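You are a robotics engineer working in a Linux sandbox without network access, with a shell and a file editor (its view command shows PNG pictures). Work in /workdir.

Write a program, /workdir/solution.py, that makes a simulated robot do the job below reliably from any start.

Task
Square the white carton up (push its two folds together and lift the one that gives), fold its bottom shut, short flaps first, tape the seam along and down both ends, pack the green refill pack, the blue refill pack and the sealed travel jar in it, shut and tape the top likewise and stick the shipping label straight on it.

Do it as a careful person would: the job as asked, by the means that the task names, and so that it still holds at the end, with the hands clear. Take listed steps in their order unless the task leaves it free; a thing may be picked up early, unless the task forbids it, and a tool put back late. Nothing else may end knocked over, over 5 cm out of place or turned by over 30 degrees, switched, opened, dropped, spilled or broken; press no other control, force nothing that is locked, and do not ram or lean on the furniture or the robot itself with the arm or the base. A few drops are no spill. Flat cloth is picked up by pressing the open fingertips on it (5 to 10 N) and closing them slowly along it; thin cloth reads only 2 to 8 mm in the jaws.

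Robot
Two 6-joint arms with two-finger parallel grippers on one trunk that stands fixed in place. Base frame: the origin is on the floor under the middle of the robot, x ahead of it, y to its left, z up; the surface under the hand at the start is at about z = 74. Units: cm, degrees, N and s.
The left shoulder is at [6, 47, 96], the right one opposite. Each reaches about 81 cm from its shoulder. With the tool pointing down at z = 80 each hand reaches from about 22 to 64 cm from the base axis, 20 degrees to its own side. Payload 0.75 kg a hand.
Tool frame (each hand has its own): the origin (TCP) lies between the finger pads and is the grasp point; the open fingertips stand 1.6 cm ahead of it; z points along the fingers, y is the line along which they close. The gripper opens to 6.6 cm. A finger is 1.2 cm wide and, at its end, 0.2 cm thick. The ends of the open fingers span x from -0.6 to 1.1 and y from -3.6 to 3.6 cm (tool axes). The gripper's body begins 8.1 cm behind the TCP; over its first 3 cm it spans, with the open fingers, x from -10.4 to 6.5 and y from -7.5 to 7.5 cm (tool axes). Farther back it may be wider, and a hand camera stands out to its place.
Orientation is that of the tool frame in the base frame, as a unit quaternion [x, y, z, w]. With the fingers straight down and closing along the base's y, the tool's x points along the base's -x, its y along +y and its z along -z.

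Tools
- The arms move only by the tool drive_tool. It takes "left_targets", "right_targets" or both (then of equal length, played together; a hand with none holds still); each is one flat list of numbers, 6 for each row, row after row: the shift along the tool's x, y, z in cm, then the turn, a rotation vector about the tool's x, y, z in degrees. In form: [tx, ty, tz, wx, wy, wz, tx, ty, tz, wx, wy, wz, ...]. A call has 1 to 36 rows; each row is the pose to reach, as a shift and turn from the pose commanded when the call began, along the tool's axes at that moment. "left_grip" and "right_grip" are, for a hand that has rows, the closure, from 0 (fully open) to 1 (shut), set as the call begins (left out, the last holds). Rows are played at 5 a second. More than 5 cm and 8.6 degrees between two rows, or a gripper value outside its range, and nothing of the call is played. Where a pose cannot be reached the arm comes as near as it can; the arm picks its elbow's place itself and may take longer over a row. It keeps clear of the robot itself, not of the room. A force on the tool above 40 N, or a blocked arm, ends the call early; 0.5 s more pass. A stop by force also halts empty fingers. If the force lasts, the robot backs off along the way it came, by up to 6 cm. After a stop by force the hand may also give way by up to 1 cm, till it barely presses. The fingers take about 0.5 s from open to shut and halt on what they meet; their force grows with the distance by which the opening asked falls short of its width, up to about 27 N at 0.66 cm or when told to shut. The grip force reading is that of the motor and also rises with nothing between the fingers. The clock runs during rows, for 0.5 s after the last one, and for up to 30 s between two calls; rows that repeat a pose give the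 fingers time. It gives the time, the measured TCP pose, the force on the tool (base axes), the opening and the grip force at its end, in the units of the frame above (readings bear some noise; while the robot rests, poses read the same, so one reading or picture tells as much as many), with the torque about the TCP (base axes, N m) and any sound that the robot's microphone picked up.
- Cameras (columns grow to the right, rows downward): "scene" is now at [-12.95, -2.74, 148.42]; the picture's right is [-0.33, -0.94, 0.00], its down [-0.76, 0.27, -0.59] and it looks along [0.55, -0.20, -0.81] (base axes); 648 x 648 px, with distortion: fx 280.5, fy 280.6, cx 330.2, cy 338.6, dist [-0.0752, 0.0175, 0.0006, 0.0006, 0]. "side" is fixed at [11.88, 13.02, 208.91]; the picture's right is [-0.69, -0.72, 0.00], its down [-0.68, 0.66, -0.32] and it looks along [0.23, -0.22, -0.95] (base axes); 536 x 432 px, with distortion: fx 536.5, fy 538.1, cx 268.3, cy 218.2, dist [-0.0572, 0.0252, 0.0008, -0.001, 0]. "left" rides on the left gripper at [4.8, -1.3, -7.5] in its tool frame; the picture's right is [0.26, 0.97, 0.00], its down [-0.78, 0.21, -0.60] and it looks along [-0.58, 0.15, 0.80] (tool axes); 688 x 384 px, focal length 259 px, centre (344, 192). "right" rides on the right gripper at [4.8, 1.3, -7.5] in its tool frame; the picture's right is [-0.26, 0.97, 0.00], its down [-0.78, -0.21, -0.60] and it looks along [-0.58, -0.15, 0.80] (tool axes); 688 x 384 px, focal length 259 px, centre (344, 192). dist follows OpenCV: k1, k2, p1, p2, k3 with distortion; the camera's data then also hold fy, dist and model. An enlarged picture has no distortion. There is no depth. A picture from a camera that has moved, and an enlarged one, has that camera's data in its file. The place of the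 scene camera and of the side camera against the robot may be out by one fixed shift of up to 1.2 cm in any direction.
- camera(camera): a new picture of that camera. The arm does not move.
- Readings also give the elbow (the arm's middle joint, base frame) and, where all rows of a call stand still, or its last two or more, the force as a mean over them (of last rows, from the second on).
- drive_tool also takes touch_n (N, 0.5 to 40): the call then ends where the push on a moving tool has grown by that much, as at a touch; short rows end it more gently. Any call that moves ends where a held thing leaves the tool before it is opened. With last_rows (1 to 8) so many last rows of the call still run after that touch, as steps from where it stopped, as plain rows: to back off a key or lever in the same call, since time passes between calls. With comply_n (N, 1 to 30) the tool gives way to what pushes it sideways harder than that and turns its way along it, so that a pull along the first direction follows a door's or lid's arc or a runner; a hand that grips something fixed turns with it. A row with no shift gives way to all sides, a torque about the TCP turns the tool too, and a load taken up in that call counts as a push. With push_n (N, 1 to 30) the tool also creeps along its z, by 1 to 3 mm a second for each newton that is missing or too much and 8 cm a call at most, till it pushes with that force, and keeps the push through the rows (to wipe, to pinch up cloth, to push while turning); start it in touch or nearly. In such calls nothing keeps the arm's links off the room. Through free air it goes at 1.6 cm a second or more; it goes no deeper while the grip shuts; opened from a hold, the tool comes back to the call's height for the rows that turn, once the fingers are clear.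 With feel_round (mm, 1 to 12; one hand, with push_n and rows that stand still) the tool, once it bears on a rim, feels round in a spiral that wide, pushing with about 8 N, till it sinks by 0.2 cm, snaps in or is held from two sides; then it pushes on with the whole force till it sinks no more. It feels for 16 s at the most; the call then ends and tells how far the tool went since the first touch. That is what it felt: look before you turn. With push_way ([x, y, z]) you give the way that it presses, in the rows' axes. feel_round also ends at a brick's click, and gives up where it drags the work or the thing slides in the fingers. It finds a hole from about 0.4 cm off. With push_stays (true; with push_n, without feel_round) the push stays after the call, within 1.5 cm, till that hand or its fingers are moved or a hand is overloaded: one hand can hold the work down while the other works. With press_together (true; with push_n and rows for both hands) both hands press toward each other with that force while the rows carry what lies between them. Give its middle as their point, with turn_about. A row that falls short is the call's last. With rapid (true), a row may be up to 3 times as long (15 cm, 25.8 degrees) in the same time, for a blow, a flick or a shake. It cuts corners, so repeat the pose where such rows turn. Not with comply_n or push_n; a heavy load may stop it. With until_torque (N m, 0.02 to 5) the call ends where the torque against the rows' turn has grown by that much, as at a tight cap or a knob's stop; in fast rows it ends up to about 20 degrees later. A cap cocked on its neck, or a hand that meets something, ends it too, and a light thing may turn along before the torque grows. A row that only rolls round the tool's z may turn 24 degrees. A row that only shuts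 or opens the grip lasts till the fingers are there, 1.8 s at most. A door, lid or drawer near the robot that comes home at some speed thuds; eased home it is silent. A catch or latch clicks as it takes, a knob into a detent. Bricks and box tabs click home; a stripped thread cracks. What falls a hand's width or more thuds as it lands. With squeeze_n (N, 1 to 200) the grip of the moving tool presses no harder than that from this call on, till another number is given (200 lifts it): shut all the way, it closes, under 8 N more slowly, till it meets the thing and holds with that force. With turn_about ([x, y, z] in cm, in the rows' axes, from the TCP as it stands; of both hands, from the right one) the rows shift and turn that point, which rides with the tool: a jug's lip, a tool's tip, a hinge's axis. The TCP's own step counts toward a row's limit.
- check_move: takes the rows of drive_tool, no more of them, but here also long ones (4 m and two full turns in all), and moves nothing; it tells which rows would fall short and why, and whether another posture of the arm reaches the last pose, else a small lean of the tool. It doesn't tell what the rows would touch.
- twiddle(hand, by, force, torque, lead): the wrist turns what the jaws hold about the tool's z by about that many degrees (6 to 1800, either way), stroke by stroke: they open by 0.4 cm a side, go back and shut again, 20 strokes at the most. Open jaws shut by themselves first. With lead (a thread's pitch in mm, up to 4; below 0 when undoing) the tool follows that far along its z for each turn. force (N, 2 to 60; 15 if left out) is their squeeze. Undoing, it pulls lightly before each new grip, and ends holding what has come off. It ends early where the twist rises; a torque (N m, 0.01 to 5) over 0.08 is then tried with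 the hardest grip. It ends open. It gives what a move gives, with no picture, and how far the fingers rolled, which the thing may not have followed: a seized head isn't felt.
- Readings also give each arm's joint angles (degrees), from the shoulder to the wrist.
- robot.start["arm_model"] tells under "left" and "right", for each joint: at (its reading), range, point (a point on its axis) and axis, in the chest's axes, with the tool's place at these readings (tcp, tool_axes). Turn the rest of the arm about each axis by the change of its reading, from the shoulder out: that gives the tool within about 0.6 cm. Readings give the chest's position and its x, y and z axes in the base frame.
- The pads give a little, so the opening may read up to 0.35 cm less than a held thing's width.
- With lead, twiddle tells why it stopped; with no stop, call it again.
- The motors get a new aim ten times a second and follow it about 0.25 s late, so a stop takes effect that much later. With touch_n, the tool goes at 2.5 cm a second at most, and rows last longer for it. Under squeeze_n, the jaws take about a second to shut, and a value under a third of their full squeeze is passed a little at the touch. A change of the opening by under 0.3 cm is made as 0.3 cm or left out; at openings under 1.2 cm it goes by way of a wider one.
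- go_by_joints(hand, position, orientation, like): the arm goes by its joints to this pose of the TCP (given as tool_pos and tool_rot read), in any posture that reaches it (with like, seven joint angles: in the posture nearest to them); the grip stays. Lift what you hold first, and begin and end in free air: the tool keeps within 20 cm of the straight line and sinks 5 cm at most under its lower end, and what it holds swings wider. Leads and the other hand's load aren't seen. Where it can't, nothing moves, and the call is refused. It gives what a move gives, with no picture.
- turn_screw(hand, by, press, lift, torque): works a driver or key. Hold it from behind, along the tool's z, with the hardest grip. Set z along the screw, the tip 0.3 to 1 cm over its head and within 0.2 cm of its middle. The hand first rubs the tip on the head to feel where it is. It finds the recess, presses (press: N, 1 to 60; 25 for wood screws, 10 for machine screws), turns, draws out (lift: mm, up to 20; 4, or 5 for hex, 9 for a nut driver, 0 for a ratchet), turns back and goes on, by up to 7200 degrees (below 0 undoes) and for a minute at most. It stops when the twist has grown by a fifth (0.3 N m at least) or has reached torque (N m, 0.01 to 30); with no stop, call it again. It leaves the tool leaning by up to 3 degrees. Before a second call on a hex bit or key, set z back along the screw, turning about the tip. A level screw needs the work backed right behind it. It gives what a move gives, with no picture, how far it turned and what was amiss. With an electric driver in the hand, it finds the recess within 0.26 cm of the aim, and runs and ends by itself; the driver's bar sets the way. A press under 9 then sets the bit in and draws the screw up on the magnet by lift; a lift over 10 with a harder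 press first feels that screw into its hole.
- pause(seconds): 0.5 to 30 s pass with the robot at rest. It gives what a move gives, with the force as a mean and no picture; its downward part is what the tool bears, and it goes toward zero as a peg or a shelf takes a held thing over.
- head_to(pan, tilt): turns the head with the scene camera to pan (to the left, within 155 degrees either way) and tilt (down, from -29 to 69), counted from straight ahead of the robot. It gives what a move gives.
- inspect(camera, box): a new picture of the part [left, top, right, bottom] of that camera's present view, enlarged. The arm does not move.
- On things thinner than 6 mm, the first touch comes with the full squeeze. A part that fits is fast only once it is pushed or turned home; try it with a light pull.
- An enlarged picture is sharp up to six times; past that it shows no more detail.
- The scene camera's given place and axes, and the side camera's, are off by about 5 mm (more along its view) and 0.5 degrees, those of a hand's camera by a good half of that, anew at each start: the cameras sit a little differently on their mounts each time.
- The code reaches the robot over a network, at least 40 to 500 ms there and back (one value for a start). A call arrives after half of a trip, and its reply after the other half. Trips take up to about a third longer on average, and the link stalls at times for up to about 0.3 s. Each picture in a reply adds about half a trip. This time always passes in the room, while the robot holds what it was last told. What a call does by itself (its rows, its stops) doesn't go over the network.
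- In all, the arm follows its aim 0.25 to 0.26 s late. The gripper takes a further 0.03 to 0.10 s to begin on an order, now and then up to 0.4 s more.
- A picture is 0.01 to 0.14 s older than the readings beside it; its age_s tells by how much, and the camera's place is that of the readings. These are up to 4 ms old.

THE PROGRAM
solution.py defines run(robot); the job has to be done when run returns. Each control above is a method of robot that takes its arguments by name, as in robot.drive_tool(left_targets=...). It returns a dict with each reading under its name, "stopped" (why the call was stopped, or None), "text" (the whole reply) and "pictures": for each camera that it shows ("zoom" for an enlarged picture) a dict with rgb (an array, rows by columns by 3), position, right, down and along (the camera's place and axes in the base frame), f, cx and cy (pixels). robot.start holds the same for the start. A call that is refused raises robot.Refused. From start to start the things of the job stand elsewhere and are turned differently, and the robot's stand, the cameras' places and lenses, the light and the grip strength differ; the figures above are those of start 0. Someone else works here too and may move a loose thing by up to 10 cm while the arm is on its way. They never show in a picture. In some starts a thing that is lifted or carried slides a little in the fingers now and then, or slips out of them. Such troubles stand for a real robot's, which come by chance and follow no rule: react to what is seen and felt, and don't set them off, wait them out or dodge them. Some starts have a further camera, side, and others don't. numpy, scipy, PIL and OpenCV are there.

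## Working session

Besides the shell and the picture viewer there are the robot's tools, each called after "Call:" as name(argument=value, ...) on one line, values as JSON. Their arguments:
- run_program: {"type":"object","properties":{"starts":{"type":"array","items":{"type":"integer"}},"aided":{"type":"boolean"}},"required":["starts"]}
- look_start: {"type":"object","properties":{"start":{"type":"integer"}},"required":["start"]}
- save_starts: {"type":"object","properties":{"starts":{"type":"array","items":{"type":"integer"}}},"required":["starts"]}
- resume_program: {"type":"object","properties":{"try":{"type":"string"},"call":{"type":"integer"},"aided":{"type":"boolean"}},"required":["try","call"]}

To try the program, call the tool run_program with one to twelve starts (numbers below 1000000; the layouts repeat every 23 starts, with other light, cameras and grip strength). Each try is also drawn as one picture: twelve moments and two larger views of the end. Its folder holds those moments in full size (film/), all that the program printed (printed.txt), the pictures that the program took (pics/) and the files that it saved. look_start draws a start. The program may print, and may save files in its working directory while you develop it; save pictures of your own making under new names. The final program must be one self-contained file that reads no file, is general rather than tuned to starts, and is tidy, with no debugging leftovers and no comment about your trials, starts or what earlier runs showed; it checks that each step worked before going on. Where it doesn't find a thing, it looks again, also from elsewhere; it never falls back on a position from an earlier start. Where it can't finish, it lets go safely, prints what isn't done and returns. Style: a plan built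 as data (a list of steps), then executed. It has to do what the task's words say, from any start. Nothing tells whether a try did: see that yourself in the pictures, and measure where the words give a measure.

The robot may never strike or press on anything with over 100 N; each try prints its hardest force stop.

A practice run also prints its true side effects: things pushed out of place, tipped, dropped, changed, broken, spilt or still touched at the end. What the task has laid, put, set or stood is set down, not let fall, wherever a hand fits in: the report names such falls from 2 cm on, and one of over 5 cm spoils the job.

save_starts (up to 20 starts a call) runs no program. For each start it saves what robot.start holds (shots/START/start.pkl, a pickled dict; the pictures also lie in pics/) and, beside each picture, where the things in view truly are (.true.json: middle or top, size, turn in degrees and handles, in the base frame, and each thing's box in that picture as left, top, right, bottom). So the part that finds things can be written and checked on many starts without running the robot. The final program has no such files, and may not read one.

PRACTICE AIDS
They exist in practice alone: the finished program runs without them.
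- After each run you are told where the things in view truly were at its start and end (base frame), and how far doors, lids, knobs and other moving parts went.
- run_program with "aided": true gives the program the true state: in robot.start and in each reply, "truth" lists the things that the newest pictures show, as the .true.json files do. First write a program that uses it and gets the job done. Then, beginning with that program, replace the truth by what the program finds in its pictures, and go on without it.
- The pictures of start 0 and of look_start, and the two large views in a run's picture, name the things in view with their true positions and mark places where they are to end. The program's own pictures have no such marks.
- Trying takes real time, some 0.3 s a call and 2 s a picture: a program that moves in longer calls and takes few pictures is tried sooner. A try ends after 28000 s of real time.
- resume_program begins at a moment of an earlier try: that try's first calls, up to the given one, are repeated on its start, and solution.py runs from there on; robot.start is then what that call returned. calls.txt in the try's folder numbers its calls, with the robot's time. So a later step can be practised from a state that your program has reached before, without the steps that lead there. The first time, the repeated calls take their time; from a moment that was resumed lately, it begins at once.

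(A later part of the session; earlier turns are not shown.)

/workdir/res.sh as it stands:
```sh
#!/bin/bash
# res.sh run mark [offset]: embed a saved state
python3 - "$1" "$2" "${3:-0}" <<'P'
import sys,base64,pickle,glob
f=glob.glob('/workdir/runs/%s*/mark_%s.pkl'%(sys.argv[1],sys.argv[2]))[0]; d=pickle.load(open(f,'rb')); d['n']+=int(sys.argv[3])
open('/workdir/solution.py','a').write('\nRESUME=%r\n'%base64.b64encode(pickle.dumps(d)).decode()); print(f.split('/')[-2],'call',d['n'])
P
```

```bash
cd /workdir && wc -l src/*.py dev/*.py && cat dv.sh && cat dev/s1.py && cat src/f_job.py
```

```text
   126 src/a_geo.py
   291 src/b_arm.py
   174 src/c_eye.py
   154 src/d_fit.py
   101 src/d_model.py
   151 src/e_sight.py
   384 src/f_job.py
   118 dev/aid.py
    17 dev/c1.py
     9 dev/draw.py
    68 dev/dry.py
    14 dev/e1.py
    28 dev/e10.py
    22 dev/e11.py
    24 dev/e12.py
    30 dev/e13.py
    19 dev/e14.py
    21 dev/e15.py
    24 dev/e16.py
    16 dev/e17.py
    15 dev/e18.py
    25 dev/e19.py
    27 dev/e2.py
    17 dev/e20.py
    17 dev/e21.py
    22 dev/e22.py
     8 dev/e23.py
    18 dev/e24.py
    19 dev/e25.py
    36 dev/e26.py
    37 dev/e27.py
    10 dev/e28.py
    33 dev/e29.py
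    19 dev/e3.py
    39 dev/e30.py
    39 dev/e31.py
    25 dev/e32.py
    27 dev/e33.py
    21 dev/e34.py
    12 dev/e35.py
    10 dev/e36.py
    16 dev/e37.py
    10 dev/e38.py
    15 dev/e39.py
    33 dev/e4.py
    12 dev/e40.py
    10 dev/e41.py
    16 dev/e42.py
    11 dev/e43.py
    12 dev/e44.py
    13 dev/e45.py
    10 dev/e46.py
    11 dev/e47.py
     9 dev/e48.py
    19 dev/e49.py
    12 dev/e5.py
    15 dev/e50.py
    28 dev/e51.py
    12 dev/e52.py
    30 dev/e6.py
    29 dev/e7.py
    18 dev/e8.py
    18 dev/e9.py
    37 dev/gun0.py
    48 dev/kin.py
    36 dev/lay.py
    72 dev/lib0.py
   161 dev/lib1.py
     2 dev/s1.py
    28 dev/s2.py
     7 dev/see.py
    38 dev/viz.py
   115 dev/x0.py
    44 dev/x1.py
    17 dev/x2.py
     6 dev/x3.py
  3237 total
#!/bin/bash
# dv.sh steps.py [run mark]
cat src/[a-f]*.py dev/aid.py "$1" > solution.py; python3 -m py_compile solution.py || exit
[ -n "$2" ] && ./res.sh $2 $3
exit 0
STEPS=[('survey',),('clear_goods',),('drag_flat',),('square_up',),('stand_up',)]
LOUD=['square_up']
# ---------------------------------------------------------------- the job

class Job(Sight):
    """The steps of the job. `flat` is the frame of the lying carton, in the middle of the wall that it
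    lies on; `top` is that of the standing one, in the middle of its upper end. In both, x runs along the
    long walls to the robot's right, y away from the robot and z up."""

    def __init__(self, robot):
        super().__init__(robot)
        self.left, self.right = self.driver.arms

    # ---- choosing places

    def clearance(self, poses, balls, skip=()):
        """The gap between a thing made of balls, at each pose, and the other things."""
        boxes = [PLATFORM] + [box for name, box in self.driver.blocks.items() if name not in skip]
        balls = placed(np.asarray(poses), balls)
        return np.min([box_gap(box, balls).min(-1) for box in boxes], 0)

    def footing(self, poses, points):
        """How far inside the table's front edge these points of a thing stay."""
        return carry(np.asarray(poses), points)[..., 0].min(-1) - self.edge

    def station(self, places, merit, moves, wish, now=None):
        """The place at which the arms have room for all moves, [(arm, ways)], as near as can be to a wish.

        merit(places) is the room that the carton itself has. If the place `now` is nearly as good, it is kept.
        """
        def rated(places, floor):
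            rating = merit(places)
            for arm, ways in moves:
                keep = rating > min(rating.max() - 6, floor)
                places, rating = places[keep], rating[keep]
                rating = np.minimum(rating, self.driver.merit(arm, places[:, None, None] @ np.asarray(ways), ['carton']).max(1))
            return places, np.minimum(rating, 2.5)

        places, rating = rated(places, -1)
        away = norm(spot(places) - spot(wish)) + 0.2 * norm(turn_of(inverse(wish) @ places))
        best = np.argmax(rating - 0.04 * away)
        self.margin = rating[best]
        if now is not None and (rated(now[None], -1)[1][0] > min(rating[best] - 0.8, 1.2)
                                or strides(now, places[best], 1.6, 5) < 1):
            return now
        return places[best]

    def grid(self, z, ys, yaws):
        return np.array([level(x, y, z, yaw) for x, y, yaw in product(self.edge + np.arange(4, 21, 1.5), ys, yaws)])

    def clear_away(self, arm, up=6):
        """Lift a hand off what it touches, and park it."""
        self.driver.nudge(arm, up * Z)
        self.driver.park(arm)

    # ---- getting to know the place

    def survey(self):
        driver, calibration = self.driver, self.calibration
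        driver.blocks = {'unseen': (shift(45, -15, 78), vec(40, 70, 6.5)), 'leaflet': (shift(78, -20, 87), vec(20, 40, 14))}
        for arm in driver.arms:
            driver.park(arm, OPEN)
        backdrop = self.eye.look(vec(50, -12, TABLE), 55)
        for arm in driver.arms:
            lags = []
            for pose in calibration.poses(arm, backdrop, 8):
                driver.travel(arm, pose)
                calibration.sight(arm)
                lags.append(arm.joints(arm.read) - arm.joints(arm.sent))
            arm.sag[1:3] = np.mean(lags, 0)[1:3]
            driver.park(arm)
        calibration.solve()
        if len(calibration.sightings) < 16 or np.median(norm(calibration.misses(calibration.errors))) > 0.2:
            raise Trouble('the fingertips were not seen well enough')
        self.see_all()
        for arm in driver.arms:
            ways = [[tool((x, y, TABLE + z), -Z, Y) for z in (5, -1)]
                    for x in self.edge + np.arange(6, 25, 2) for y in np.arange(-30 + 35 * (arm is self.left), 40, 3)]
            above, below = driver.choose(arm, ways, gap=0)
            driver.travel(arm, above, 0)
            driver.line(arm, shift(-3 * Z) @ above)
            if not driver.line(arm, shift(-1.5 * Z) @ below, step=0.3, touch_n=8):
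                if abs(carry(arm.pose, TIP)[2] - TABLE) < 1:
                    calibration.touches.append((arm, arm.read))
            self.clear_away(arm)
        calibration.solve()
        self.see_all()

    # ---- the goods

    @staticmethod
    def grasps(name):
        """Ways to hold one of the goods, in its own axes."""
        depth = GOODS[name][2] - 2.4
        turns, offsets = (range(0, 360, 30), [0]) if name == 'jar' else ((0, 180), (0, 3.5, -3.5))
        return np.array([spin(Z, turn) @ shift(x, 0, depth + 1) @ spin(Y, -tilt) @ tool((0, 0, -1), -Z, Y)
                         for x, tilt, turn in product(offsets, (0, 20, -20, 40, -40), turns)])

    def take(self, arm, name, grasp):
        """Pick one of the goods up; tells whether it is in the hand."""
        driver = self.driver
        driver.travel(arm, shift(8 * Z) @ self.goods[name] @ grasp, OPEN)
        if not self.see_item_from(arm, name):
            return False
        pose = self.goods[name] @ grasp
        driver.line(arm, [shift(5 * Z) @ pose, shift(2.2 * Z) @ pose], step=1.5)
        driver.settle(arm, shift(2.2 * Z) @ pose)
        driver.nudge(arm, -2.4 * Z, step=1, touch_n=20)
        held = abs(driver.grip(arm, 0) - 2 * GOODS[name][1] + 0.15) < 0.5
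        if held:
            del driver.blocks[name]
            self.hold = inverse(arm.pose) @ self.goods[name]
            arm.load = placed(self.hold, box_balls(GOODS[name]))
        driver.line(arm, shift(4 * Z) @ arm.aim, None if held else OPEN, step=1)
        return held

    def move_item(self, arm, name, spots):
        """Set one of the goods down on the first of these spots that suits the arm."""
        driver, start = self.driver, self.goods[name]
        grasps = self.grasps(name)
        merit = driver.merit(arm, np.stack(np.broadcast_arrays(start @ grasps, spots[:, None] @ grasps), 2), [name])
        merit = np.minimum(merit, self.clearance(spots, box_balls(GOODS[name]), [name])[:, None] - 2)
        for k, g in zip(*np.unravel_index(np.argsort(-np.minimum(merit, 2.4).round(), None, 'stable'), merit.shape)):
            if merit[k, g] < 0:
                return False
            if arm.passes(shift(6 * Z) @ start @ grasps[g], shift(6 * Z) @ spots[k] @ grasps[g]):
                break
        if self.take(arm, name, grasps[g]):
            goal = spots[k] @ inverse(self.hold)
            driver.travel(arm, shift(3 * Z) @ goal, upright=True, step=3)
            driver.line(arm, shift(-0.7 * Z) @ goal, step=0.6)
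            driver.grip(arm, OPEN)
            arm.load = arm.load[:0]
            self.set_item(name, spots[k])
            driver.nudge(arm, 9 * Z)
            if self.see_item_from(arm, name):
                return True
        driver.park(arm)
        self.see_item(name)
        return True

    def spots(self, name, ys, yaws, depth=60):
        xs = np.arange(depth, self.edge + 7.5, -2.5)
        return np.array([level(x, y, TABLE + GOODS[name][2], yaw) for y, x, yaw in product(ys, xs, yaws)])

    def clear_goods(self):
        """Stand the goods at the left, out of the way of the carton and the left hand."""
        for _ in range(8):
            waiting = [name for name, pose in self.goods.items()
                       if carry(pose, corners(GOODS[name]))[:, 1].min() < (23 if name == 'jar' else 16)]
            waiting.sort(key=lambda name: -self.goods[name][1, 3])
            if not waiting:
                return self.driver.park(self.left)
            if not any(self.move_item(self.left, name, self.spots(name, range(38, 27 if name == 'jar' else 19, -4), (0, 180)))
                       for name in waiting):
                self.driver.park(self.left)
                self.move_item(self.right, waiting[0], self.spots(waiting[0], (8, 5, 2, -1), range(0, 360, 45), 45))
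                self.driver.park(self.right)
        raise Trouble('the goods could not be moved out of the way')

    # ---- squaring the carton up

    DRAG = tool((8, 0, 1.3), -Z, X)
    STOP = either([tool((x, 0, z), (sin(50), 0, -cos(50)), X) for x, z in ((-12.8, 0.15), (-17, 3))], (0, 20, -20))
    LIP = shift(0, -11.3, 2 * SIDE + CARD / 2) @ spin(Z, 25) @ spin(X, -15) @ frame(0 * Z, Y, Z)

    @staticmethod
    def at_fold(x, z, tilt=30):
        """The leading corner of the shut fingertips at this place."""
        return tool((x + 0.6 * cos(tilt), 0, z - 0.6 * sin(tilt)), (-sin(tilt), 0, -cos(tilt)), -Y)

    @staticmethod
    def astride_fold(shear, above=0.0):
        """One fingertip of the open hand on the upper wall, the other behind the right one."""
        x, z = 11 + 15 * cos(shear), 2 * CARD + 15 * sin(shear)
        behind = np.interp(shear, (62, 90, 120, 145), (-1.2, 0.35, 1.9, 3.2))
        return tool((x + behind - 3.0, 0, z - 1.4 + above), (-sin(25), 0, -cos(25)), X)

    def squaring_place(self):
        def merit(places):
            return np.minimum(self.clearance(places, tube_balls((2, 45, 90, 115, 135)), ['carton']),
                              self.footing(places, [(-END, -2, 0), (28, -2, 0)]))

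        return self.station(self.grid(TABLE, np.arange(-30, -3), [heading(self.flat)]), merit, [
            (self.left, self.STOP), (self.right, [[self.at_fold(27.5, 0.8), self.at_fold(13, 15)]]),
            (self.right, either([self.astride_fold(a) for a in (30, 90, 135)])), (self.right, either([self.DRAG])),
            (self.right, either([self.LIP, self.LIP @ shift(0, 0, -5)]))], self.flat, self.flat)

    def drag_flat(self):
        """Draw the flat carton to where both hands reach its folds."""
        driver, arm = self.driver, self.right
        for _ in range(5):
            self.see_lying()
            start, goal = self.flat, self.squaring_place()
            if goal is start:
                return
            vias = between(start, goal, 0.5), shift((spot(goal) - spot(start)) * X) @ start
            ways = [[between(a, b, s) for a, b in ((start, via), (via, goal)) for s in np.linspace(0, 1, 5)] for via in vias]
            way = np.array(max(ways, key=lambda way: min(2, self.clearance(way[2:], tube_balls([2]), ['carton']).min())))
            way = driver.choose(arm, either(way @ self.DRAG), ['carton'])
            driver.travel(arm, shift(5 * Z) @ way[0], OPEN)
            if not self.see_lying():
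                driver.line(arm, way[0], step=0.8)
                driver.line(arm, way, step=1, push_n=7)
                driver.settle(arm, way[-1], 0.5, X + Y, push_n=7)
                driver.nudge(arm, 8 * Z)
                self.flat = goal
        raise Trouble('the flat carton could not be drawn into reach')

    def feel_table(self, arm, pose):
        """Touch the table at this pose; tells by how much the hand stands higher than it should there."""
        self.driver.line(arm, shift(1.2 * Z) @ pose, step=1.5)
        self.driver.line(arm, shift(-1.4 * Z) @ pose, step=0.3, touch_n=7)
        return np.clip(arm.pose[2, 3] - pose[2, 3], -0.5, 0.5)

    def open_folds(self, height):
        """Push the two folds together and lift the right one, which the fingertips meet at this height."""
        driver, left, right = self.driver, self.left, self.right
        stop, back = driver.choose(left, self.flat @ self.STOP, ['carton'], 0)
        driver.travel(left, back, 0)
        driver.travel(right, self.flat @ self.at_fold(28, 4), 0)
        if self.see_lying((6, 6, 15)):
            return
        stop = shift(0, 0, self.feel_table(left, stop)) @ stop
        driver.nudge(left, 2.6 * self.flat[:3, 0], step=0.6)
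        flat = self.flat @ shift(0, 0, self.feel_table(right, self.flat @ self.at_fold(27.5, 0.6)))
        driver.settle(right, flat @ self.at_fold(27.2, height), 0.1, Z)
        flat = shift(spot(right.lag) * Z) @ flat
        way = flat @ [self.at_fold(x, z) for x, z in ((27, height), (23.5, height), (22.5, 4.5), (22, 6), (21, 10))]
        driver.line(right, way[1:], step=0.5)
        if norm(carry(right.pose, TIP) - carry(left.pose, TIP)) < 36.6:
            arc = flat @ [self.at_fold(9.3 + 15 * cos(a), 15 * sin(a)) for a in (40, 55, 70, 82)]
            driver.line(right, arc, step=0.8, touch_n=22)
            driver.line(right, [*arc[-2::-1], flat @ self.at_fold(26, 8), flat @ self.at_fold(30, 9)], step=1.5)
            self.shear = 25
        else:
            driver.line(right, [way[2], flat @ self.at_fold(25, 2), flat @ self.at_fold(28.5, 2)], step=0.8)
        self.see_lying((4, 4, 10), 24)

    def bend_over(self):
        """Push the walls on as far as they go, pressing down on them to keep the carton from sliding."""
        driver, left, right = self.driver, self.left, self.right
        flat, first = self.flat, self.shear
        keys = flat @ [self.astride_fold(a) for a in (first, 90, 135)]
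        roll = inverse(keys[0]) @ driver.choose(right, either(keys), ['carton'])[0]

        def arc(angles, above):
            return flat @ shift(-1.2, 0, above) @ [self.astride_fold(a) for a in angles] @ roll

        driver.travel(right, flat @ shift(2.5, 0, 4.5) @ self.astride_fold(first) @ roll, OPEN)
        driver.line(right, flat @ shift(1.5, 0, 0.3) @ self.astride_fold(first) @ roll, step=1)
        driver.line(right, arc(np.linspace(first, max(first, 84), 6), 0.3), step=0.8)
        driver.line(right, right.aim, rest=6, push_stays=True, **right.pushing(-Z, 10))
        if carry(left.pose, TIP)[2] < TABLE + 3:
            driver.line(left, shift(3 * Z - 5 * flat[:3, 0]) @ left.aim)
            driver.park(left)
        way = arc(np.linspace(max(first, 84), 135, 6), 0)
        driver.line(right, shift(spot(right.aim) - spot(way[0])) @ way[1:], step=0.6, rest=8, **right.pushing(-Z, 10))
        driver.line(right, [*arc((125, 110, 95), 1.5), *arc([85], 7)], step=1)
        self.shear = 85
        self.see_lying((6, 6, 25), 50)

    def square_up(self):
        """Open the flat carton, and bend its walls so far past the square that they spring back to it."""
        for height in (0.8, 0.95, 0.65, 0.8, 1.05, 0.7, 0.8, 0.9):
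            if self.shear < 15:
                self.open_folds(height)
            if self.shear >= 15:
                self.bend_over()
            if self.shear > 76:
                return
        raise Trouble('the carton does not stay square')

    def stand_up(self):
        """Take the upper bottom flap and stand the carton on its top flaps."""
        driver, arm = self.driver, self.right
        middle = self.flat @ shift(SIDE * cos(self.shear), 0, SIDE + CARD / 2)
        lip = inverse(middle) @ self.flat @ shift(2 * SIDE * cos(self.shear), 0, 0) @ self.LIP
        upright = shift(-WALL * Z) @ spin(X, -90)
        goal = self.closing_place(ON_FLAPS, [(arm, either([shift(z * Z) @ upright @ lip for z in (0, 7)]))])
        end = goal @ upright
        way = driver.choose(arm, either([middle @ lip, shift(12 * Z) @ middle @ lip,
                                         shift(10 * Z) @ between(middle, end, 0.5) @ lip, shift(6 * Z) @ end @ lip]), ['carton'])
        driver.travel(arm, way[0] @ shift(0, 0, -6), 5.5)
        driver.line(arm, way[0], step=1.5)
        if not 0.05 < driver.grip(arm, 0) < 0.8:
            raise Trouble('the flap was missed')
        del driver.blocks['carton']
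        driver.line(arm, way[1:], step=1.5, turn=5, rest=3)
        self.top, self.flaps = goal, np.zeros(4)
        driver.nudge(arm, -6.3 * Z, step=0.7)
        driver.grip(arm, 4.5)
        driver.line(arm, arm.aim @ shift(0, 0, -7))
        self.see_standing()

    # ---- folding an end shut

    @staticmethod
    def short_flap(end, flare=0.0):
        """Ways for the open hand to fold the short flap of one end (-1 left, 1 right) down, and to pinch it."""
        def way(lean):
            tips = [(12.6 + flare, 11), (12.4 + flare, 6.5), (10.6, 4.6), (9, 3), (7.6, 1), (7.2, -0.8), (7.4, -2.7)]
            gaps = [OPEN] * len(tips) + [1.3 + 0.04 * lean]
            across = end * vec(cos(lean), 0, -sin(lean))
            return [tool(vec(end * x, 0, z) + across * gap / 2, (-sin(lean), 0, -cos(lean)), X)
                    for (x, z), gap in zip(tips + [(END - 0.9, -2.7)], gaps)]

        leans = (0, 10, 18) if end < 0 else (0,)
        return np.concatenate([either(way(lean)) @ shift(-1.8, 0, 0) @ spin(Y, -0.45 * lean, TIP) for lean in leans])

    FAR_FLAP = either([tool((6.5, y, z), (-1, 0, -1), Y) for y, z in (
        (9.6, 10.5), (9.4, 6.5), (7.2, 5), (5.6, 3.6), (3.8, 2), (3, 0.5))])
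    NEAR_FLAP = either([tool((-2, y, z), (0.33, 0.71, -0.62), (1, -0.47, 0)) for y, z in (
        (-11, 9), (-9.4, 6.3), (-6.5, 5.5), (-4.2, 4.2), (-2.4, 2.3), (0, 1.2), (1.4, 0.9), (1.4, 0.4))], (0, -20))
    STEADY = either([tool((-5, -5.5, z), (0.55, 0.55, -0.62), (1, -1, 0)) for z in (2.5, 0.4)], (0, -20))

    def standing_place(self, z, moves, y, now=None):
        def merit(places):
            return np.minimum(self.clearance(places, box_balls((END, SIDE, 13.6), (0, 0, -6)), ['carton']) - 1,
                              self.footing(places, corners((END, SIDE, 0))))

        places = self.grid(z, np.arange(-28, 7, 2), range(-120, -59, 10))
        return self.station(places, merit, moves, level(self.edge + 11, y, z, -90), now)

    def closing_place(self, z, moves=(), now=None):
        taping = [self.gun_at(*key) @ self.gun_hold(35, roll) for roll in (0, 180) for key in self.TAPING]
        return self.standing_place(z, [
            (self.left, self.NEAR_FLAP[:, [0, -1]]), (self.right, np.reshape(taping, (2, -1, 4, 4))),
            (self.right, self.short_flap(-1)[:, [0, -1]]), (self.right, self.short_flap(1)[:, [0, -1]]),
            (self.right, self.FAR_FLAP[:, [0, -1]]), (self.left, self.STEADY), *moves], -19, now)

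    def crease(self, end):
        """Fold a short flap so far in that it stays shut."""
        driver, arm, k = self.driver, self.right, int(end > 0)
        for _ in range(4):
            if self.flaps[k] > 78:
                return
            flare = FLAP * max(-sin(self.flaps[k]), 0)
            way = driver.choose(arm, self.top @ self.short_flap(end, flare), ['carton'])
            driver.travel(arm, way[0], OPEN)
            if self.see_standing(give=(12, 12, 12, 12)):
                continue
            driver.line(arm, way[1:-1], step=0.9, touch_n=25)
            lean = np.degrees(np.arcsin(abs(way[0][:3, 2] @ self.top[:3, 0])))
            driver.line(arm, way[-1], 1.3 + 0.04 * lean, step=0.9, rest=4)
            driver.line(arm, [way[-2], shift(13 * Z) @ way[-2]], OPEN, step=1.5)
            self.flaps[k] = 80
            self.see_standing((6, 6, 20), np.where(np.arange(4) == k, 70, 15))
        raise Trouble('a short flap does not stay shut')

    def fold_long_flaps(self):
        """Fold the far flap and then the near one; the left hand stays on the seam and holds both."""
        driver, left, right = self.driver, self.left, self.right
        near = driver.choose(left, self.top @ self.NEAR_FLAP, ['carton'], 0)
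        far = driver.choose(right, self.top @ self.FAR_FLAP, ['carton'], 0)
        driver.travel(right, far[0], 0)
        driver.line(right, far[1:], step=0.9, touch_n=25)
        driver.line(right, right.aim, rest=5, push_stays=True, **right.pushing(-Z, 7))
        self.flaps[3] = 88
        self.see_standing((4, 4, 15), (5, 5, 15, 30))
        near = driver.choose(left, self.top @ self.NEAR_FLAP, ['carton'], 0)
        driver.travel(left, near[0], 0)
        driver.line(left, near[1:-1], step=0.9, touch_n=25)
        driver.settle(left, near[-2], 0.3, X + Y)
        driver.line(left, left.aim, rest=6, push_stays=True, **left.pushing(-Z, 12))
        driver.nudge(right, 10 * Z + 3 * self.top[:3, 0])
        self.flaps[2] = 86
        self.set_standing(self.top)
        driver.park(right)
        self.see_standing((3, 3, 10), (0, 0, 60, 60))
        if self.flaps.min() < 75:
            raise Trouble('the long flaps are not shut')

    # ---- taping

    TAPING = [(-15, 2, 15), (-12.6, -6, 5), (-12.3, 0.8, 10), (0, 1.4, 35), (12.6, -6, 60), (13.5, -6, 30)]

    @staticmethod
    def gun_at(x, z, lean):
        """The gun with its roller at this place over the seam, its handle leaning to the right."""
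        return frame((x, 0, z), Y, (-cos(lean), 0, sin(lean)))

    @staticmethod
    def gun_hold(pitch, roll):
        """The hand on the gun's handle, in the gun's axes; at pitch 0 the fingers point to the nose."""
        return frame(GUN_GRIP, (cos(pitch), 0, sin(pitch)), Y) @ spin(Z, roll)
```

```bash
cd /workdir && cat src/a_geo.py src/b_arm.py
```

```text
"""Square, shut, tape, pack and label a carton with two arms and the scene camera.

Lengths are in cm and angles in degrees; a pose is a 4 x 4 matrix in the base frame.
The job is the list PLAN at the end of this file.
"""
from itertools import product

import cv2
import numpy as np
from scipy.optimize import least_squares
from scipy.sparse.csgraph import dijkstra
from scipy.spatial.transform import Rotation

X, Y, Z = np.eye(3)
TABLE = 74.0


class Trouble(Exception):
    """A step did not come out as it should."""


# ---------------------------------------------------------------- geometry

def vec(*values):
    return np.array(values, float)


def unit(v):
    return np.asarray(v, float) / np.linalg.norm(v, axis=-1, keepdims=True)


def norm(v):
    return np.linalg.norm(v, axis=-1)


def cos(angle):
    return np.cos(np.radians(angle))


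def sin(angle):
    return np.sin(np.radians(angle))


def atan(y, x):
    return np.degrees(np.arctan2(y, x))


def wrap(angle, period=360):
    return (angle + period / 2) % period - period / 2


def shift(*v):
    pose = np.eye(4)
    pose[:3, 3] = np.ravel(v)
    return pose


def spin(axis, angle, at=None):
    """Turn about an axis through the point `at`; many angles give many poses."""
    x, y, z = unit(axis)
    cross = np.array([[0, -z, y, 0], [z, 0, -x, 0], [-y, x, 0, 0], [0, 0, 0, 0]])
    angle = np.asarray(angle, float)[..., None, None]
    pose = np.eye(4) + sin(angle) * cross + (1 - cos(angle)) * (cross @ cross)
    return pose if at is None else shift(at) @ pose @ shift(-np.asarray(at))


def screw(move, turn):
    """The pose with this shift and this rotation vector."""
    pose = shift(move)
    pose[:3, :3] = Rotation.from_rotvec(turn, degrees=True).as_matrix()
    return pose


def frame(point, z, y):
    """The pose at `point` with this z axis and its y axis as near to `y` as can be."""
    pose, z = shift(point), unit(z)
    x = unit(np.cross(y, z))
    pose[:3, :3] = np.column_stack([x, np.cross(z, x), z])
    return pose


def level(x, y, z, yaw):
    return shift(x, y, z) @ spin(Z, yaw)


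def spot(pose):
    return np.asarray(pose)[..., :3, 3]


def heading(pose):
    return atan(pose[1, 0], pose[0, 0])


def inverse(pose):
    return np.linalg.inv(pose)


def carry(pose, points):
    return np.asarray(points, float) @ np.swapaxes(pose[..., :3, :3], -1, -2) + (
        spot(pose) if pose.ndim == 2 else spot(pose)[..., None, :])


def turn_of(pose):
    return Rotation.from_matrix(pose[..., :3, :3]).as_rotvec(degrees=True)


def between(a, b, share):
    return shift(share * (spot(b) - spot(a))) @ a @ screw(0 * Z, share * turn_of(inverse(a) @ b))


def strides(a, b, step, turn):
    """How many rows it takes from one pose to another."""
    return max(norm(spot(b) - spot(a)) / step, norm(turn_of(inverse(a) @ b)) / turn)


def corners(half):
    return np.array(list(product(*[(-h, h) for h in half])), float)


def box_gap(box, balls):
    """The gap between a box (pose, half sizes) and balls (x, y, z, radius)."""
    pose, half = box
    over = np.abs((balls[..., :3] - spot(pose)) @ pose[:3, :3]) - half
    return norm(np.maximum(over, 0)) + np.minimum(over.max(-1), 0) - balls[..., 3]


# ---------------------------------------------------------------- arms

UPPER, BEND, FORE, HAND = 30.594, 11.31, 30.0, 19.97
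JOINT_LOW = vec(-175, -104, 2, -175, 8, -175)
JOINT_HIGH = vec(175, 70, 178, 175, 126, 175)
REACH = 59.0
FLANGE = frame(HAND * X, X, Y)
TIP, OPEN = vec(0.35, 0, 1.6), 6.6
PLATFORM = (shift(-15, 0, 78), vec(30, 70, 5.3))
MAST = (shift(-15, 0, 115), vec(6, 6, 40))
FINGER_BALLS = [(0.3, 0.2, 1.0, 0.6), (0, 0.5, -1.2, 1.3), (0, 1.0, -4.6, 2.6)]
BODY_BALLS = [(0, y, -8.9, 2.6) for y in (-5.5, -2, 2, 5.5)] + [
    (-0.4, 0, -12, 3), (-5, 0, -12.5, 1.8), (-8.2, 0, -12.4, 3.1), (0, 0, -16, 3.6), (0, 0, -20, 4)]


def tool(tip, z, y):
    """The pose with the middle of the fingertips at `tip`, pointing along z, closing along y."""
    return frame(tip, z, y) @ shift(-TIP)


def rolled(way, angle):
    """The same way with the hand rolled about its fingertips."""
    return np.asarray(way) @ spin(Z, angle, TIP)


def either(way, swings=(0,)):
    """A way with both rolls of the hand, and swung about the upright through the fingertips."""
    ways = [[spin(Z, swing, carry(pose, TIP)) @ pose for pose in way] for swing in swings]
    return np.array([rolled(way, roll) for way in ways for roll in (0, 180)])


class Arm:
    """One arm, always in the posture with the elbow up and the wrist bent forward."""

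    def __init__(self, name):
        self.name = name
        self.side = 1 if name == 'left' else -1
        self.shoulder = vec(6, 47 * self.side, 96)
        self.zero = np.zeros(9)            # errors of the joint readings, then of the mount
        self.sag = np.zeros(6)             # by how much the joints stay off their command
        self.load = np.zeros((0, 4))       # balls around what the hand carries, in tool axes
        self.read = self.sent = None       # measured and commanded pose, as the motors have them
        self.gap, self.force, self.adrift = OPEN, 0 * Z, False

    def chain(self, q):
        """The elbow's place and the tool's pose at these joint angles."""
        q = np.moveaxis(q, -1, 0)
        elbow = shift(self.shoulder) @ spin(Z, q[0]) @ spin(Y, q[1] + BEND) @ shift(UPPER * Z)
        wrist = elbow @ spin(Y, q[2] - BEND - 90) @ shift(FORE * X)
        return spot(elbow), wrist @ spin(X, q[3]) @ spin(Y, q[4]) @ spin(X, q[5]) @ FLANGE

    def wrist(self, pose):
        return spot(pose) - HAND * pose[..., :3, 2] - self.shoulder

    def joints(self, pose):
        pose = np.asarray(pose)
        x, y, z = np.moveaxis(self.wrist(pose), -1, 0)
        fold = (x * x + y * y + z * z - UPPER ** 2 - FORE ** 2) / (2 * UPPER * FORE)
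        fold = np.degrees(np.arccos(np.clip(fold, -1, 1)))
        lift = atan(np.hypot(x, y), z) - atan(FORE * sin(fold), UPPER + FORE * cos(fold))
        m = spin(Y, 90 - lift - fold) @ spin(Z, -atan(y, x)) @ pose @ inverse(FLANGE)
        return np.stack([atan(y, x), lift - BEND, fold + BEND, atan(m[..., 1, 0], -m[..., 2, 0]),
                         np.degrees(np.arccos(np.clip(m[..., 0, 0], -1, 1))),
                         atan(m[..., 0, 1], m[..., 0, 2])], -1)

    def true(self, read, zero=None):
        zero = self.zero if zero is None else zero
        return shift(zero[6:]) @ self.chain(self.joints(read) + zero[:6])[1]

    def to_send(self, pose):
        return self.chain(self.joints(shift(-self.zero[6:]) @ pose) - self.zero[:6] - self.sag)[1]

    @property
    def pose(self):
        return self.true(self.read)

    @property
    def aim(self):
        return self.true(self.sent, self.zero + np.r_[self.sag, 0, 0, 0])

    @property
    def lag(self):
        """The shift that makes up for how far the hand trails its command."""
        return shift(spot(self.aim) - spot(self.pose))

    def pushing(self, way, force):
        """The options of a move that keeps pushing this way."""
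        return dict(push_n=force, push_way=(unit(way) @ self.aim[:3, :3]).tolist())

    def ease(self, poses):
        """How far inside its reach and joint limits (4 degrees to the cm) the arm is at each pose."""
        poses = np.asarray(poses)
        q = self.joints(poses)
        limits = np.minimum(q - JOINT_LOW, JOINT_HIGH - q).min(-1) / 4
        return np.minimum(limits, REACH - norm(self.wrist(poses)))

    def passes(self, a, b):
        """Whether the arm can go straight from one pose to the other."""
        poses = np.array([between(a, b, share) for share in np.linspace(0, 1, 12)])
        return self.ease(poses).min() > 0 and np.abs(np.diff(self.joints(poses), axis=0)).max() < 40

    def balls(self, poses, gap=None):
        """Balls around the fingers, the hand, its load and the forearm."""
        poses = np.asarray(poses)
        gap = self.gap if gap is None else gap
        own = np.array([(x, s * (y + gap / 2), z, r) for x, y, z, r in FINGER_BALLS for s in (-1, 1)]
                       + BODY_BALLS + [(5.1, -1.3 * self.side, -7.6, 1.6)] + list(self.load))
        hand = carry(poses, own[:, :3])
        wrist = (self.wrist(poses) + self.shoulder)[..., None, :]
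        elbow = self.chain(self.joints(poses))[0][..., None, :]
        places = np.concatenate([hand, wrist + (elbow - wrist) * np.linspace(0.2, 1, 5)[:, None]], -2)
        radii = np.broadcast_to(np.r_[own[:, 3], [4.0] * 5][:, None], places.shape[:-1] + (1,))
        return np.concatenate([places, radii], -1)


def ball_gap(these, those):
    """The least gap between two sets of balls."""
    apart = norm(these[..., :, None, :3] - those[..., None, :, :3])
    return (apart - these[..., :, None, 3] - those[..., None, :, 3]).min((-1, -2))


class Driver:
    """Moves the two arms along lines, and through free air around the things on the table."""

    def __init__(self, robot):
        self.robot = robot
        self.left, self.right = self.arms = Arm('left'), Arm('right')
        self.blocks = {}                   # name -> box that the arms keep clear of
        self.heard = ''
        self.note(robot.start)
        for arm in self.arms:
            arm.sent, arm.adrift = arm.read, True

    def other(self, arm):
        return self.right if arm is self.left else self.left

    def note(self, reply):
        self.reply = reply
        self.heard += ' '.join(line for line in reply.get('text', '').split('\n') if 'heard' in line)
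        for arm in self.arms:
            arm.read = shift(reply[arm.name + '_tool_pos'])
            arm.read[:3, :3] = Rotation.from_quat(reply[arm.name + '_tool_rot']).as_matrix()
            arm.gap = reply[arm.name + '_width']
            arm.force = np.array(reply[arm.name + '_contact_force'])

    def play(self, paths, gaps=None, **options):
        """Play rows of poses, {arm: poses}; tells whether they all ran."""
        count = max(map(len, paths.values()))
        for arm, path in paths.items():
            if arm.ease(path).min() < -1.2:
                raise Trouble(f'the {arm.name} arm cannot reach far enough')
        paths = {arm: arm.to_send(np.array(list(path) + [path[-1]] * (count - len(path))))
                 for arm, path in paths.items()}
        for arm, gap in (gaps or {}).items():
            options[arm.name + '_grip'] = float(np.clip(1 - gap / OPEN, 0, 1))
        for first in range(0, count, 36):
            for arm, path in paths.items():
                rows = inverse(arm.sent) @ path[first:first + 36]
                options[arm.name + '_targets'] = np.hstack([spot(rows), turn_of(rows)]).ravel().tolist()
            self.note(self.robot.drive_tool(**options))
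            short = bool(self.reply['stopped']) or 'out of reach' in self.reply['text']
            for arm, path in paths.items():
                arm.sent = arm.chain(arm.joints(arm.read) - arm.sag)[1] if short else path[first:first + 36][-1]
                if 'push_n' in options and not short:
                    way = arm.sent[:3, :3] @ options.get('push_way', Z)
                    arm.sent = shift(way * (0.4 - spot(arm.lag) @ way)) @ arm.sent
                arm.adrift |= short or 'push_n' in options
            if short:
                return False
        return True

    def lines(self, ways, gaps=None, step=2.0, turn=6.0, rest=1, **options):
        """Move in straight lines through the poses of {arm: poses}, both arms in step."""
        ways = {arm: [arm.aim] + list(np.reshape(way, (-1, 4, 4))) for arm, way in ways.items()}
        paths = {arm: [] for arm in ways}
        for i in range(1, min(map(len, ways.values()))):
            count = 1 + int(max(strides(way[i - 1], way[i], step, turn) for way in ways.values()))
            for arm, way in ways.items():
                paths[arm] += [between(way[i - 1], way[i], (k + 1) / count) for k in range(count)]
        return self.play({arm: path + path[-1:] * rest for arm, path in paths.items()}, gaps, **options)

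    def line(self, arm, way, gap=None, **options):
        return self.lines({arm: way}, None if gap is None else {arm: gap}, **options)

    def nudge(self, arm, move, **options):
        return self.line(arm, shift(move) @ arm.aim, **options)

    def grip(self, arm, gap, squeeze=200):
        self.line(arm, arm.aim, gap, rest=3 if squeeze == 200 else 6, squeeze_n=squeeze)
        return arm.gap

    def settle(self, arm, goal, within=0.2, axes=(1, 1, 1), **options):
        """Take up the sag and the lag of the soft joints."""
        for _ in range(3):
            miss = (spot(goal) - spot(arm.pose)) * axes
            if norm(miss) < within or norm(miss) > 4.5:
                break
            self.nudge(arm, miss, **options)

    def room(self, arm, poses, skip=(), gap=None, at_work=False):
        """The least gap between the arm, at each pose, and what it must not touch.

        At work the fingers may touch the table, the hand may come close to it, and the other arm is left out.
        """
        balls = arm.balls(poses, gap)
        boxes = [PLATFORM, MAST] + [box for name, box in self.blocks.items() if name not in skip]
        gaps = [box_gap(box, balls).min(-1) for box in boxes]
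        gaps.append(((balls[..., 2] - balls[..., 3])[..., 6 * at_work:].min(-1) - TABLE) * (40 if at_work else 1))
        if not at_work:
            gaps.append(ball_gap(balls, self.other(arm).balls(self.other(arm).pose)) - 1)
        return np.min(gaps, 0)

    def merit(self, arm, ways, skip=(), gap=OPEN):
        """The margin that the arm has all along each way of key poses."""
        ways = np.asarray(ways)
        merit = arm.ease(ways).min(-1)
        if ways.shape[-3] > 1:
            merit = np.where(np.abs(np.diff(arm.joints(ways), axis=-2)).max((-1, -2)) > 150, -20.0, merit)
        merit, hopeful = np.array(merit), merit > -3
        merit[hopeful] = np.minimum(merit[hopeful], self.room(arm, ways[hopeful], skip, gap, True).min(-1))
        return merit

    def choose(self, arm, ways, skip=(), gap=OPEN):
        """The best of several ways to do one thing; of nearly equal ones, the first."""
        merit = np.minimum(self.merit(arm, ways, skip, gap), 4)
        return np.asarray(ways)[np.argmax(merit > merit.max() - 0.5)]

    def route(self, arm, goal, gap, upright):
        """Poses that lead clear of everything to the goal: the shortest way through a road map."""
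        rng = np.random.default_rng(0)
        ends = np.array([arm.aim, goal])
        near = np.minimum(self.room(arm, ends, gap=gap) - 0.3, 2.5)

        def leg(a, b):
            share = np.linspace(0, 1, 3 + int(np.abs(q[a] - q[b]).max() / 2.5))
            if upright:
                return np.array([between(nodes[a], nodes[b], s) for s in share])
            return arm.chain(q[a] + np.outer(share, q[b] - q[a]))[1]

        def free(poses):
            needs = [n + 0.4 * norm(spot(poses) - spot(end)) + 0.05 * norm(turn_of(inverse(end) @ poses))
                     for n, end in zip(near, ends)]
            needed = np.minimum(np.minimum(*needs), 2.5)
            return (self.room(arm, poses, gap=gap) >= needed) & (arm.ease(poses) > -1)

        nodes = list(ends) + [shift(0, 0, up) @ end @ shift(0, 0, -back) for end in ends
                              for up in (0, 5, 10, 16, 24) for back in (0, 6, 12) if up or back]
        nodes += [shift(rng.normal((-3, 4 * arm.side, 12), 9)) @ between(*ends, rng.random())
                  for _ in range(120)]
        nodes = np.array(nodes)
        nodes = nodes[free(nodes) | (np.arange(len(nodes)) < 2)]
        q = arm.joints(nodes)
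        cost = 2 + norm(spot(nodes)[:, None] - spot(nodes)) + 0.15 * norm(q[:, None] - q)
        legs = {}
        for _ in range(600):
            before = dijkstra(cost, indices=0, return_predecessors=True)[1]
            if before[1] < 0:
                break
            way = [1]
            while way[0]:
                way.insert(0, before[way[0]])
            for a, b in zip(way, way[1:]):
                if (a, b) not in legs:
                    legs[a, b] = poses = leg(a, b)
                    if not free(poses).all() or np.abs(np.diff(arm.joints(poses), axis=0)).max() > 40:
                        cost[a, b] = cost[b, a] = 0
                        break
            else:
                return np.concatenate([legs[pair] for pair in zip(way, way[1:])])
        raise Trouble(f'no free way for the {arm.name} arm')

    def travel(self, arm, goal, gap=None, upright=False, step=4.0, turn=7.5):
        """Go through free air; `upright` keeps a load from being tipped on the way."""
        if arm.ease(goal) < -1:
            raise Trouble(f'the {arm.name} arm cannot reach far enough')
        poses = self.route(arm, goal, max(arm.gap, gap or 0), upright)
        length = np.r_[0, np.cumsum([strides(a, b, step, turn) + 1e-6 for a, b in zip(poses, poses[1:])])]
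        marks = np.interp(np.linspace(0, length[-1], 2 + int(length[-1]))[1:], length, np.arange(len(poses)))
        path = [between(poses[int(m)], poses[min(int(m) + 1, len(poses) - 1)], m % 1) for m in marks]
        if not self.play({arm: path + path[-1:]}, None if gap is None else {arm: gap}):
            raise Trouble(f'the {arm.name} arm was stopped on its way')
        if arm.adrift:
            self.note(self.robot.go_by_joints(
                hand=arm.name, position=spot(arm.sent).tolist(), like=self.reply[arm.name + '_joint angles'],
                orientation=Rotation.from_matrix(arm.sent[:3, :3]).as_quat().tolist()))
            arm.adrift = False

    def park(self, arm, gap=None):
        self.travel(arm, frame((22, 52 if arm is self.left else -70, 108), -Z, Y), gap)
```

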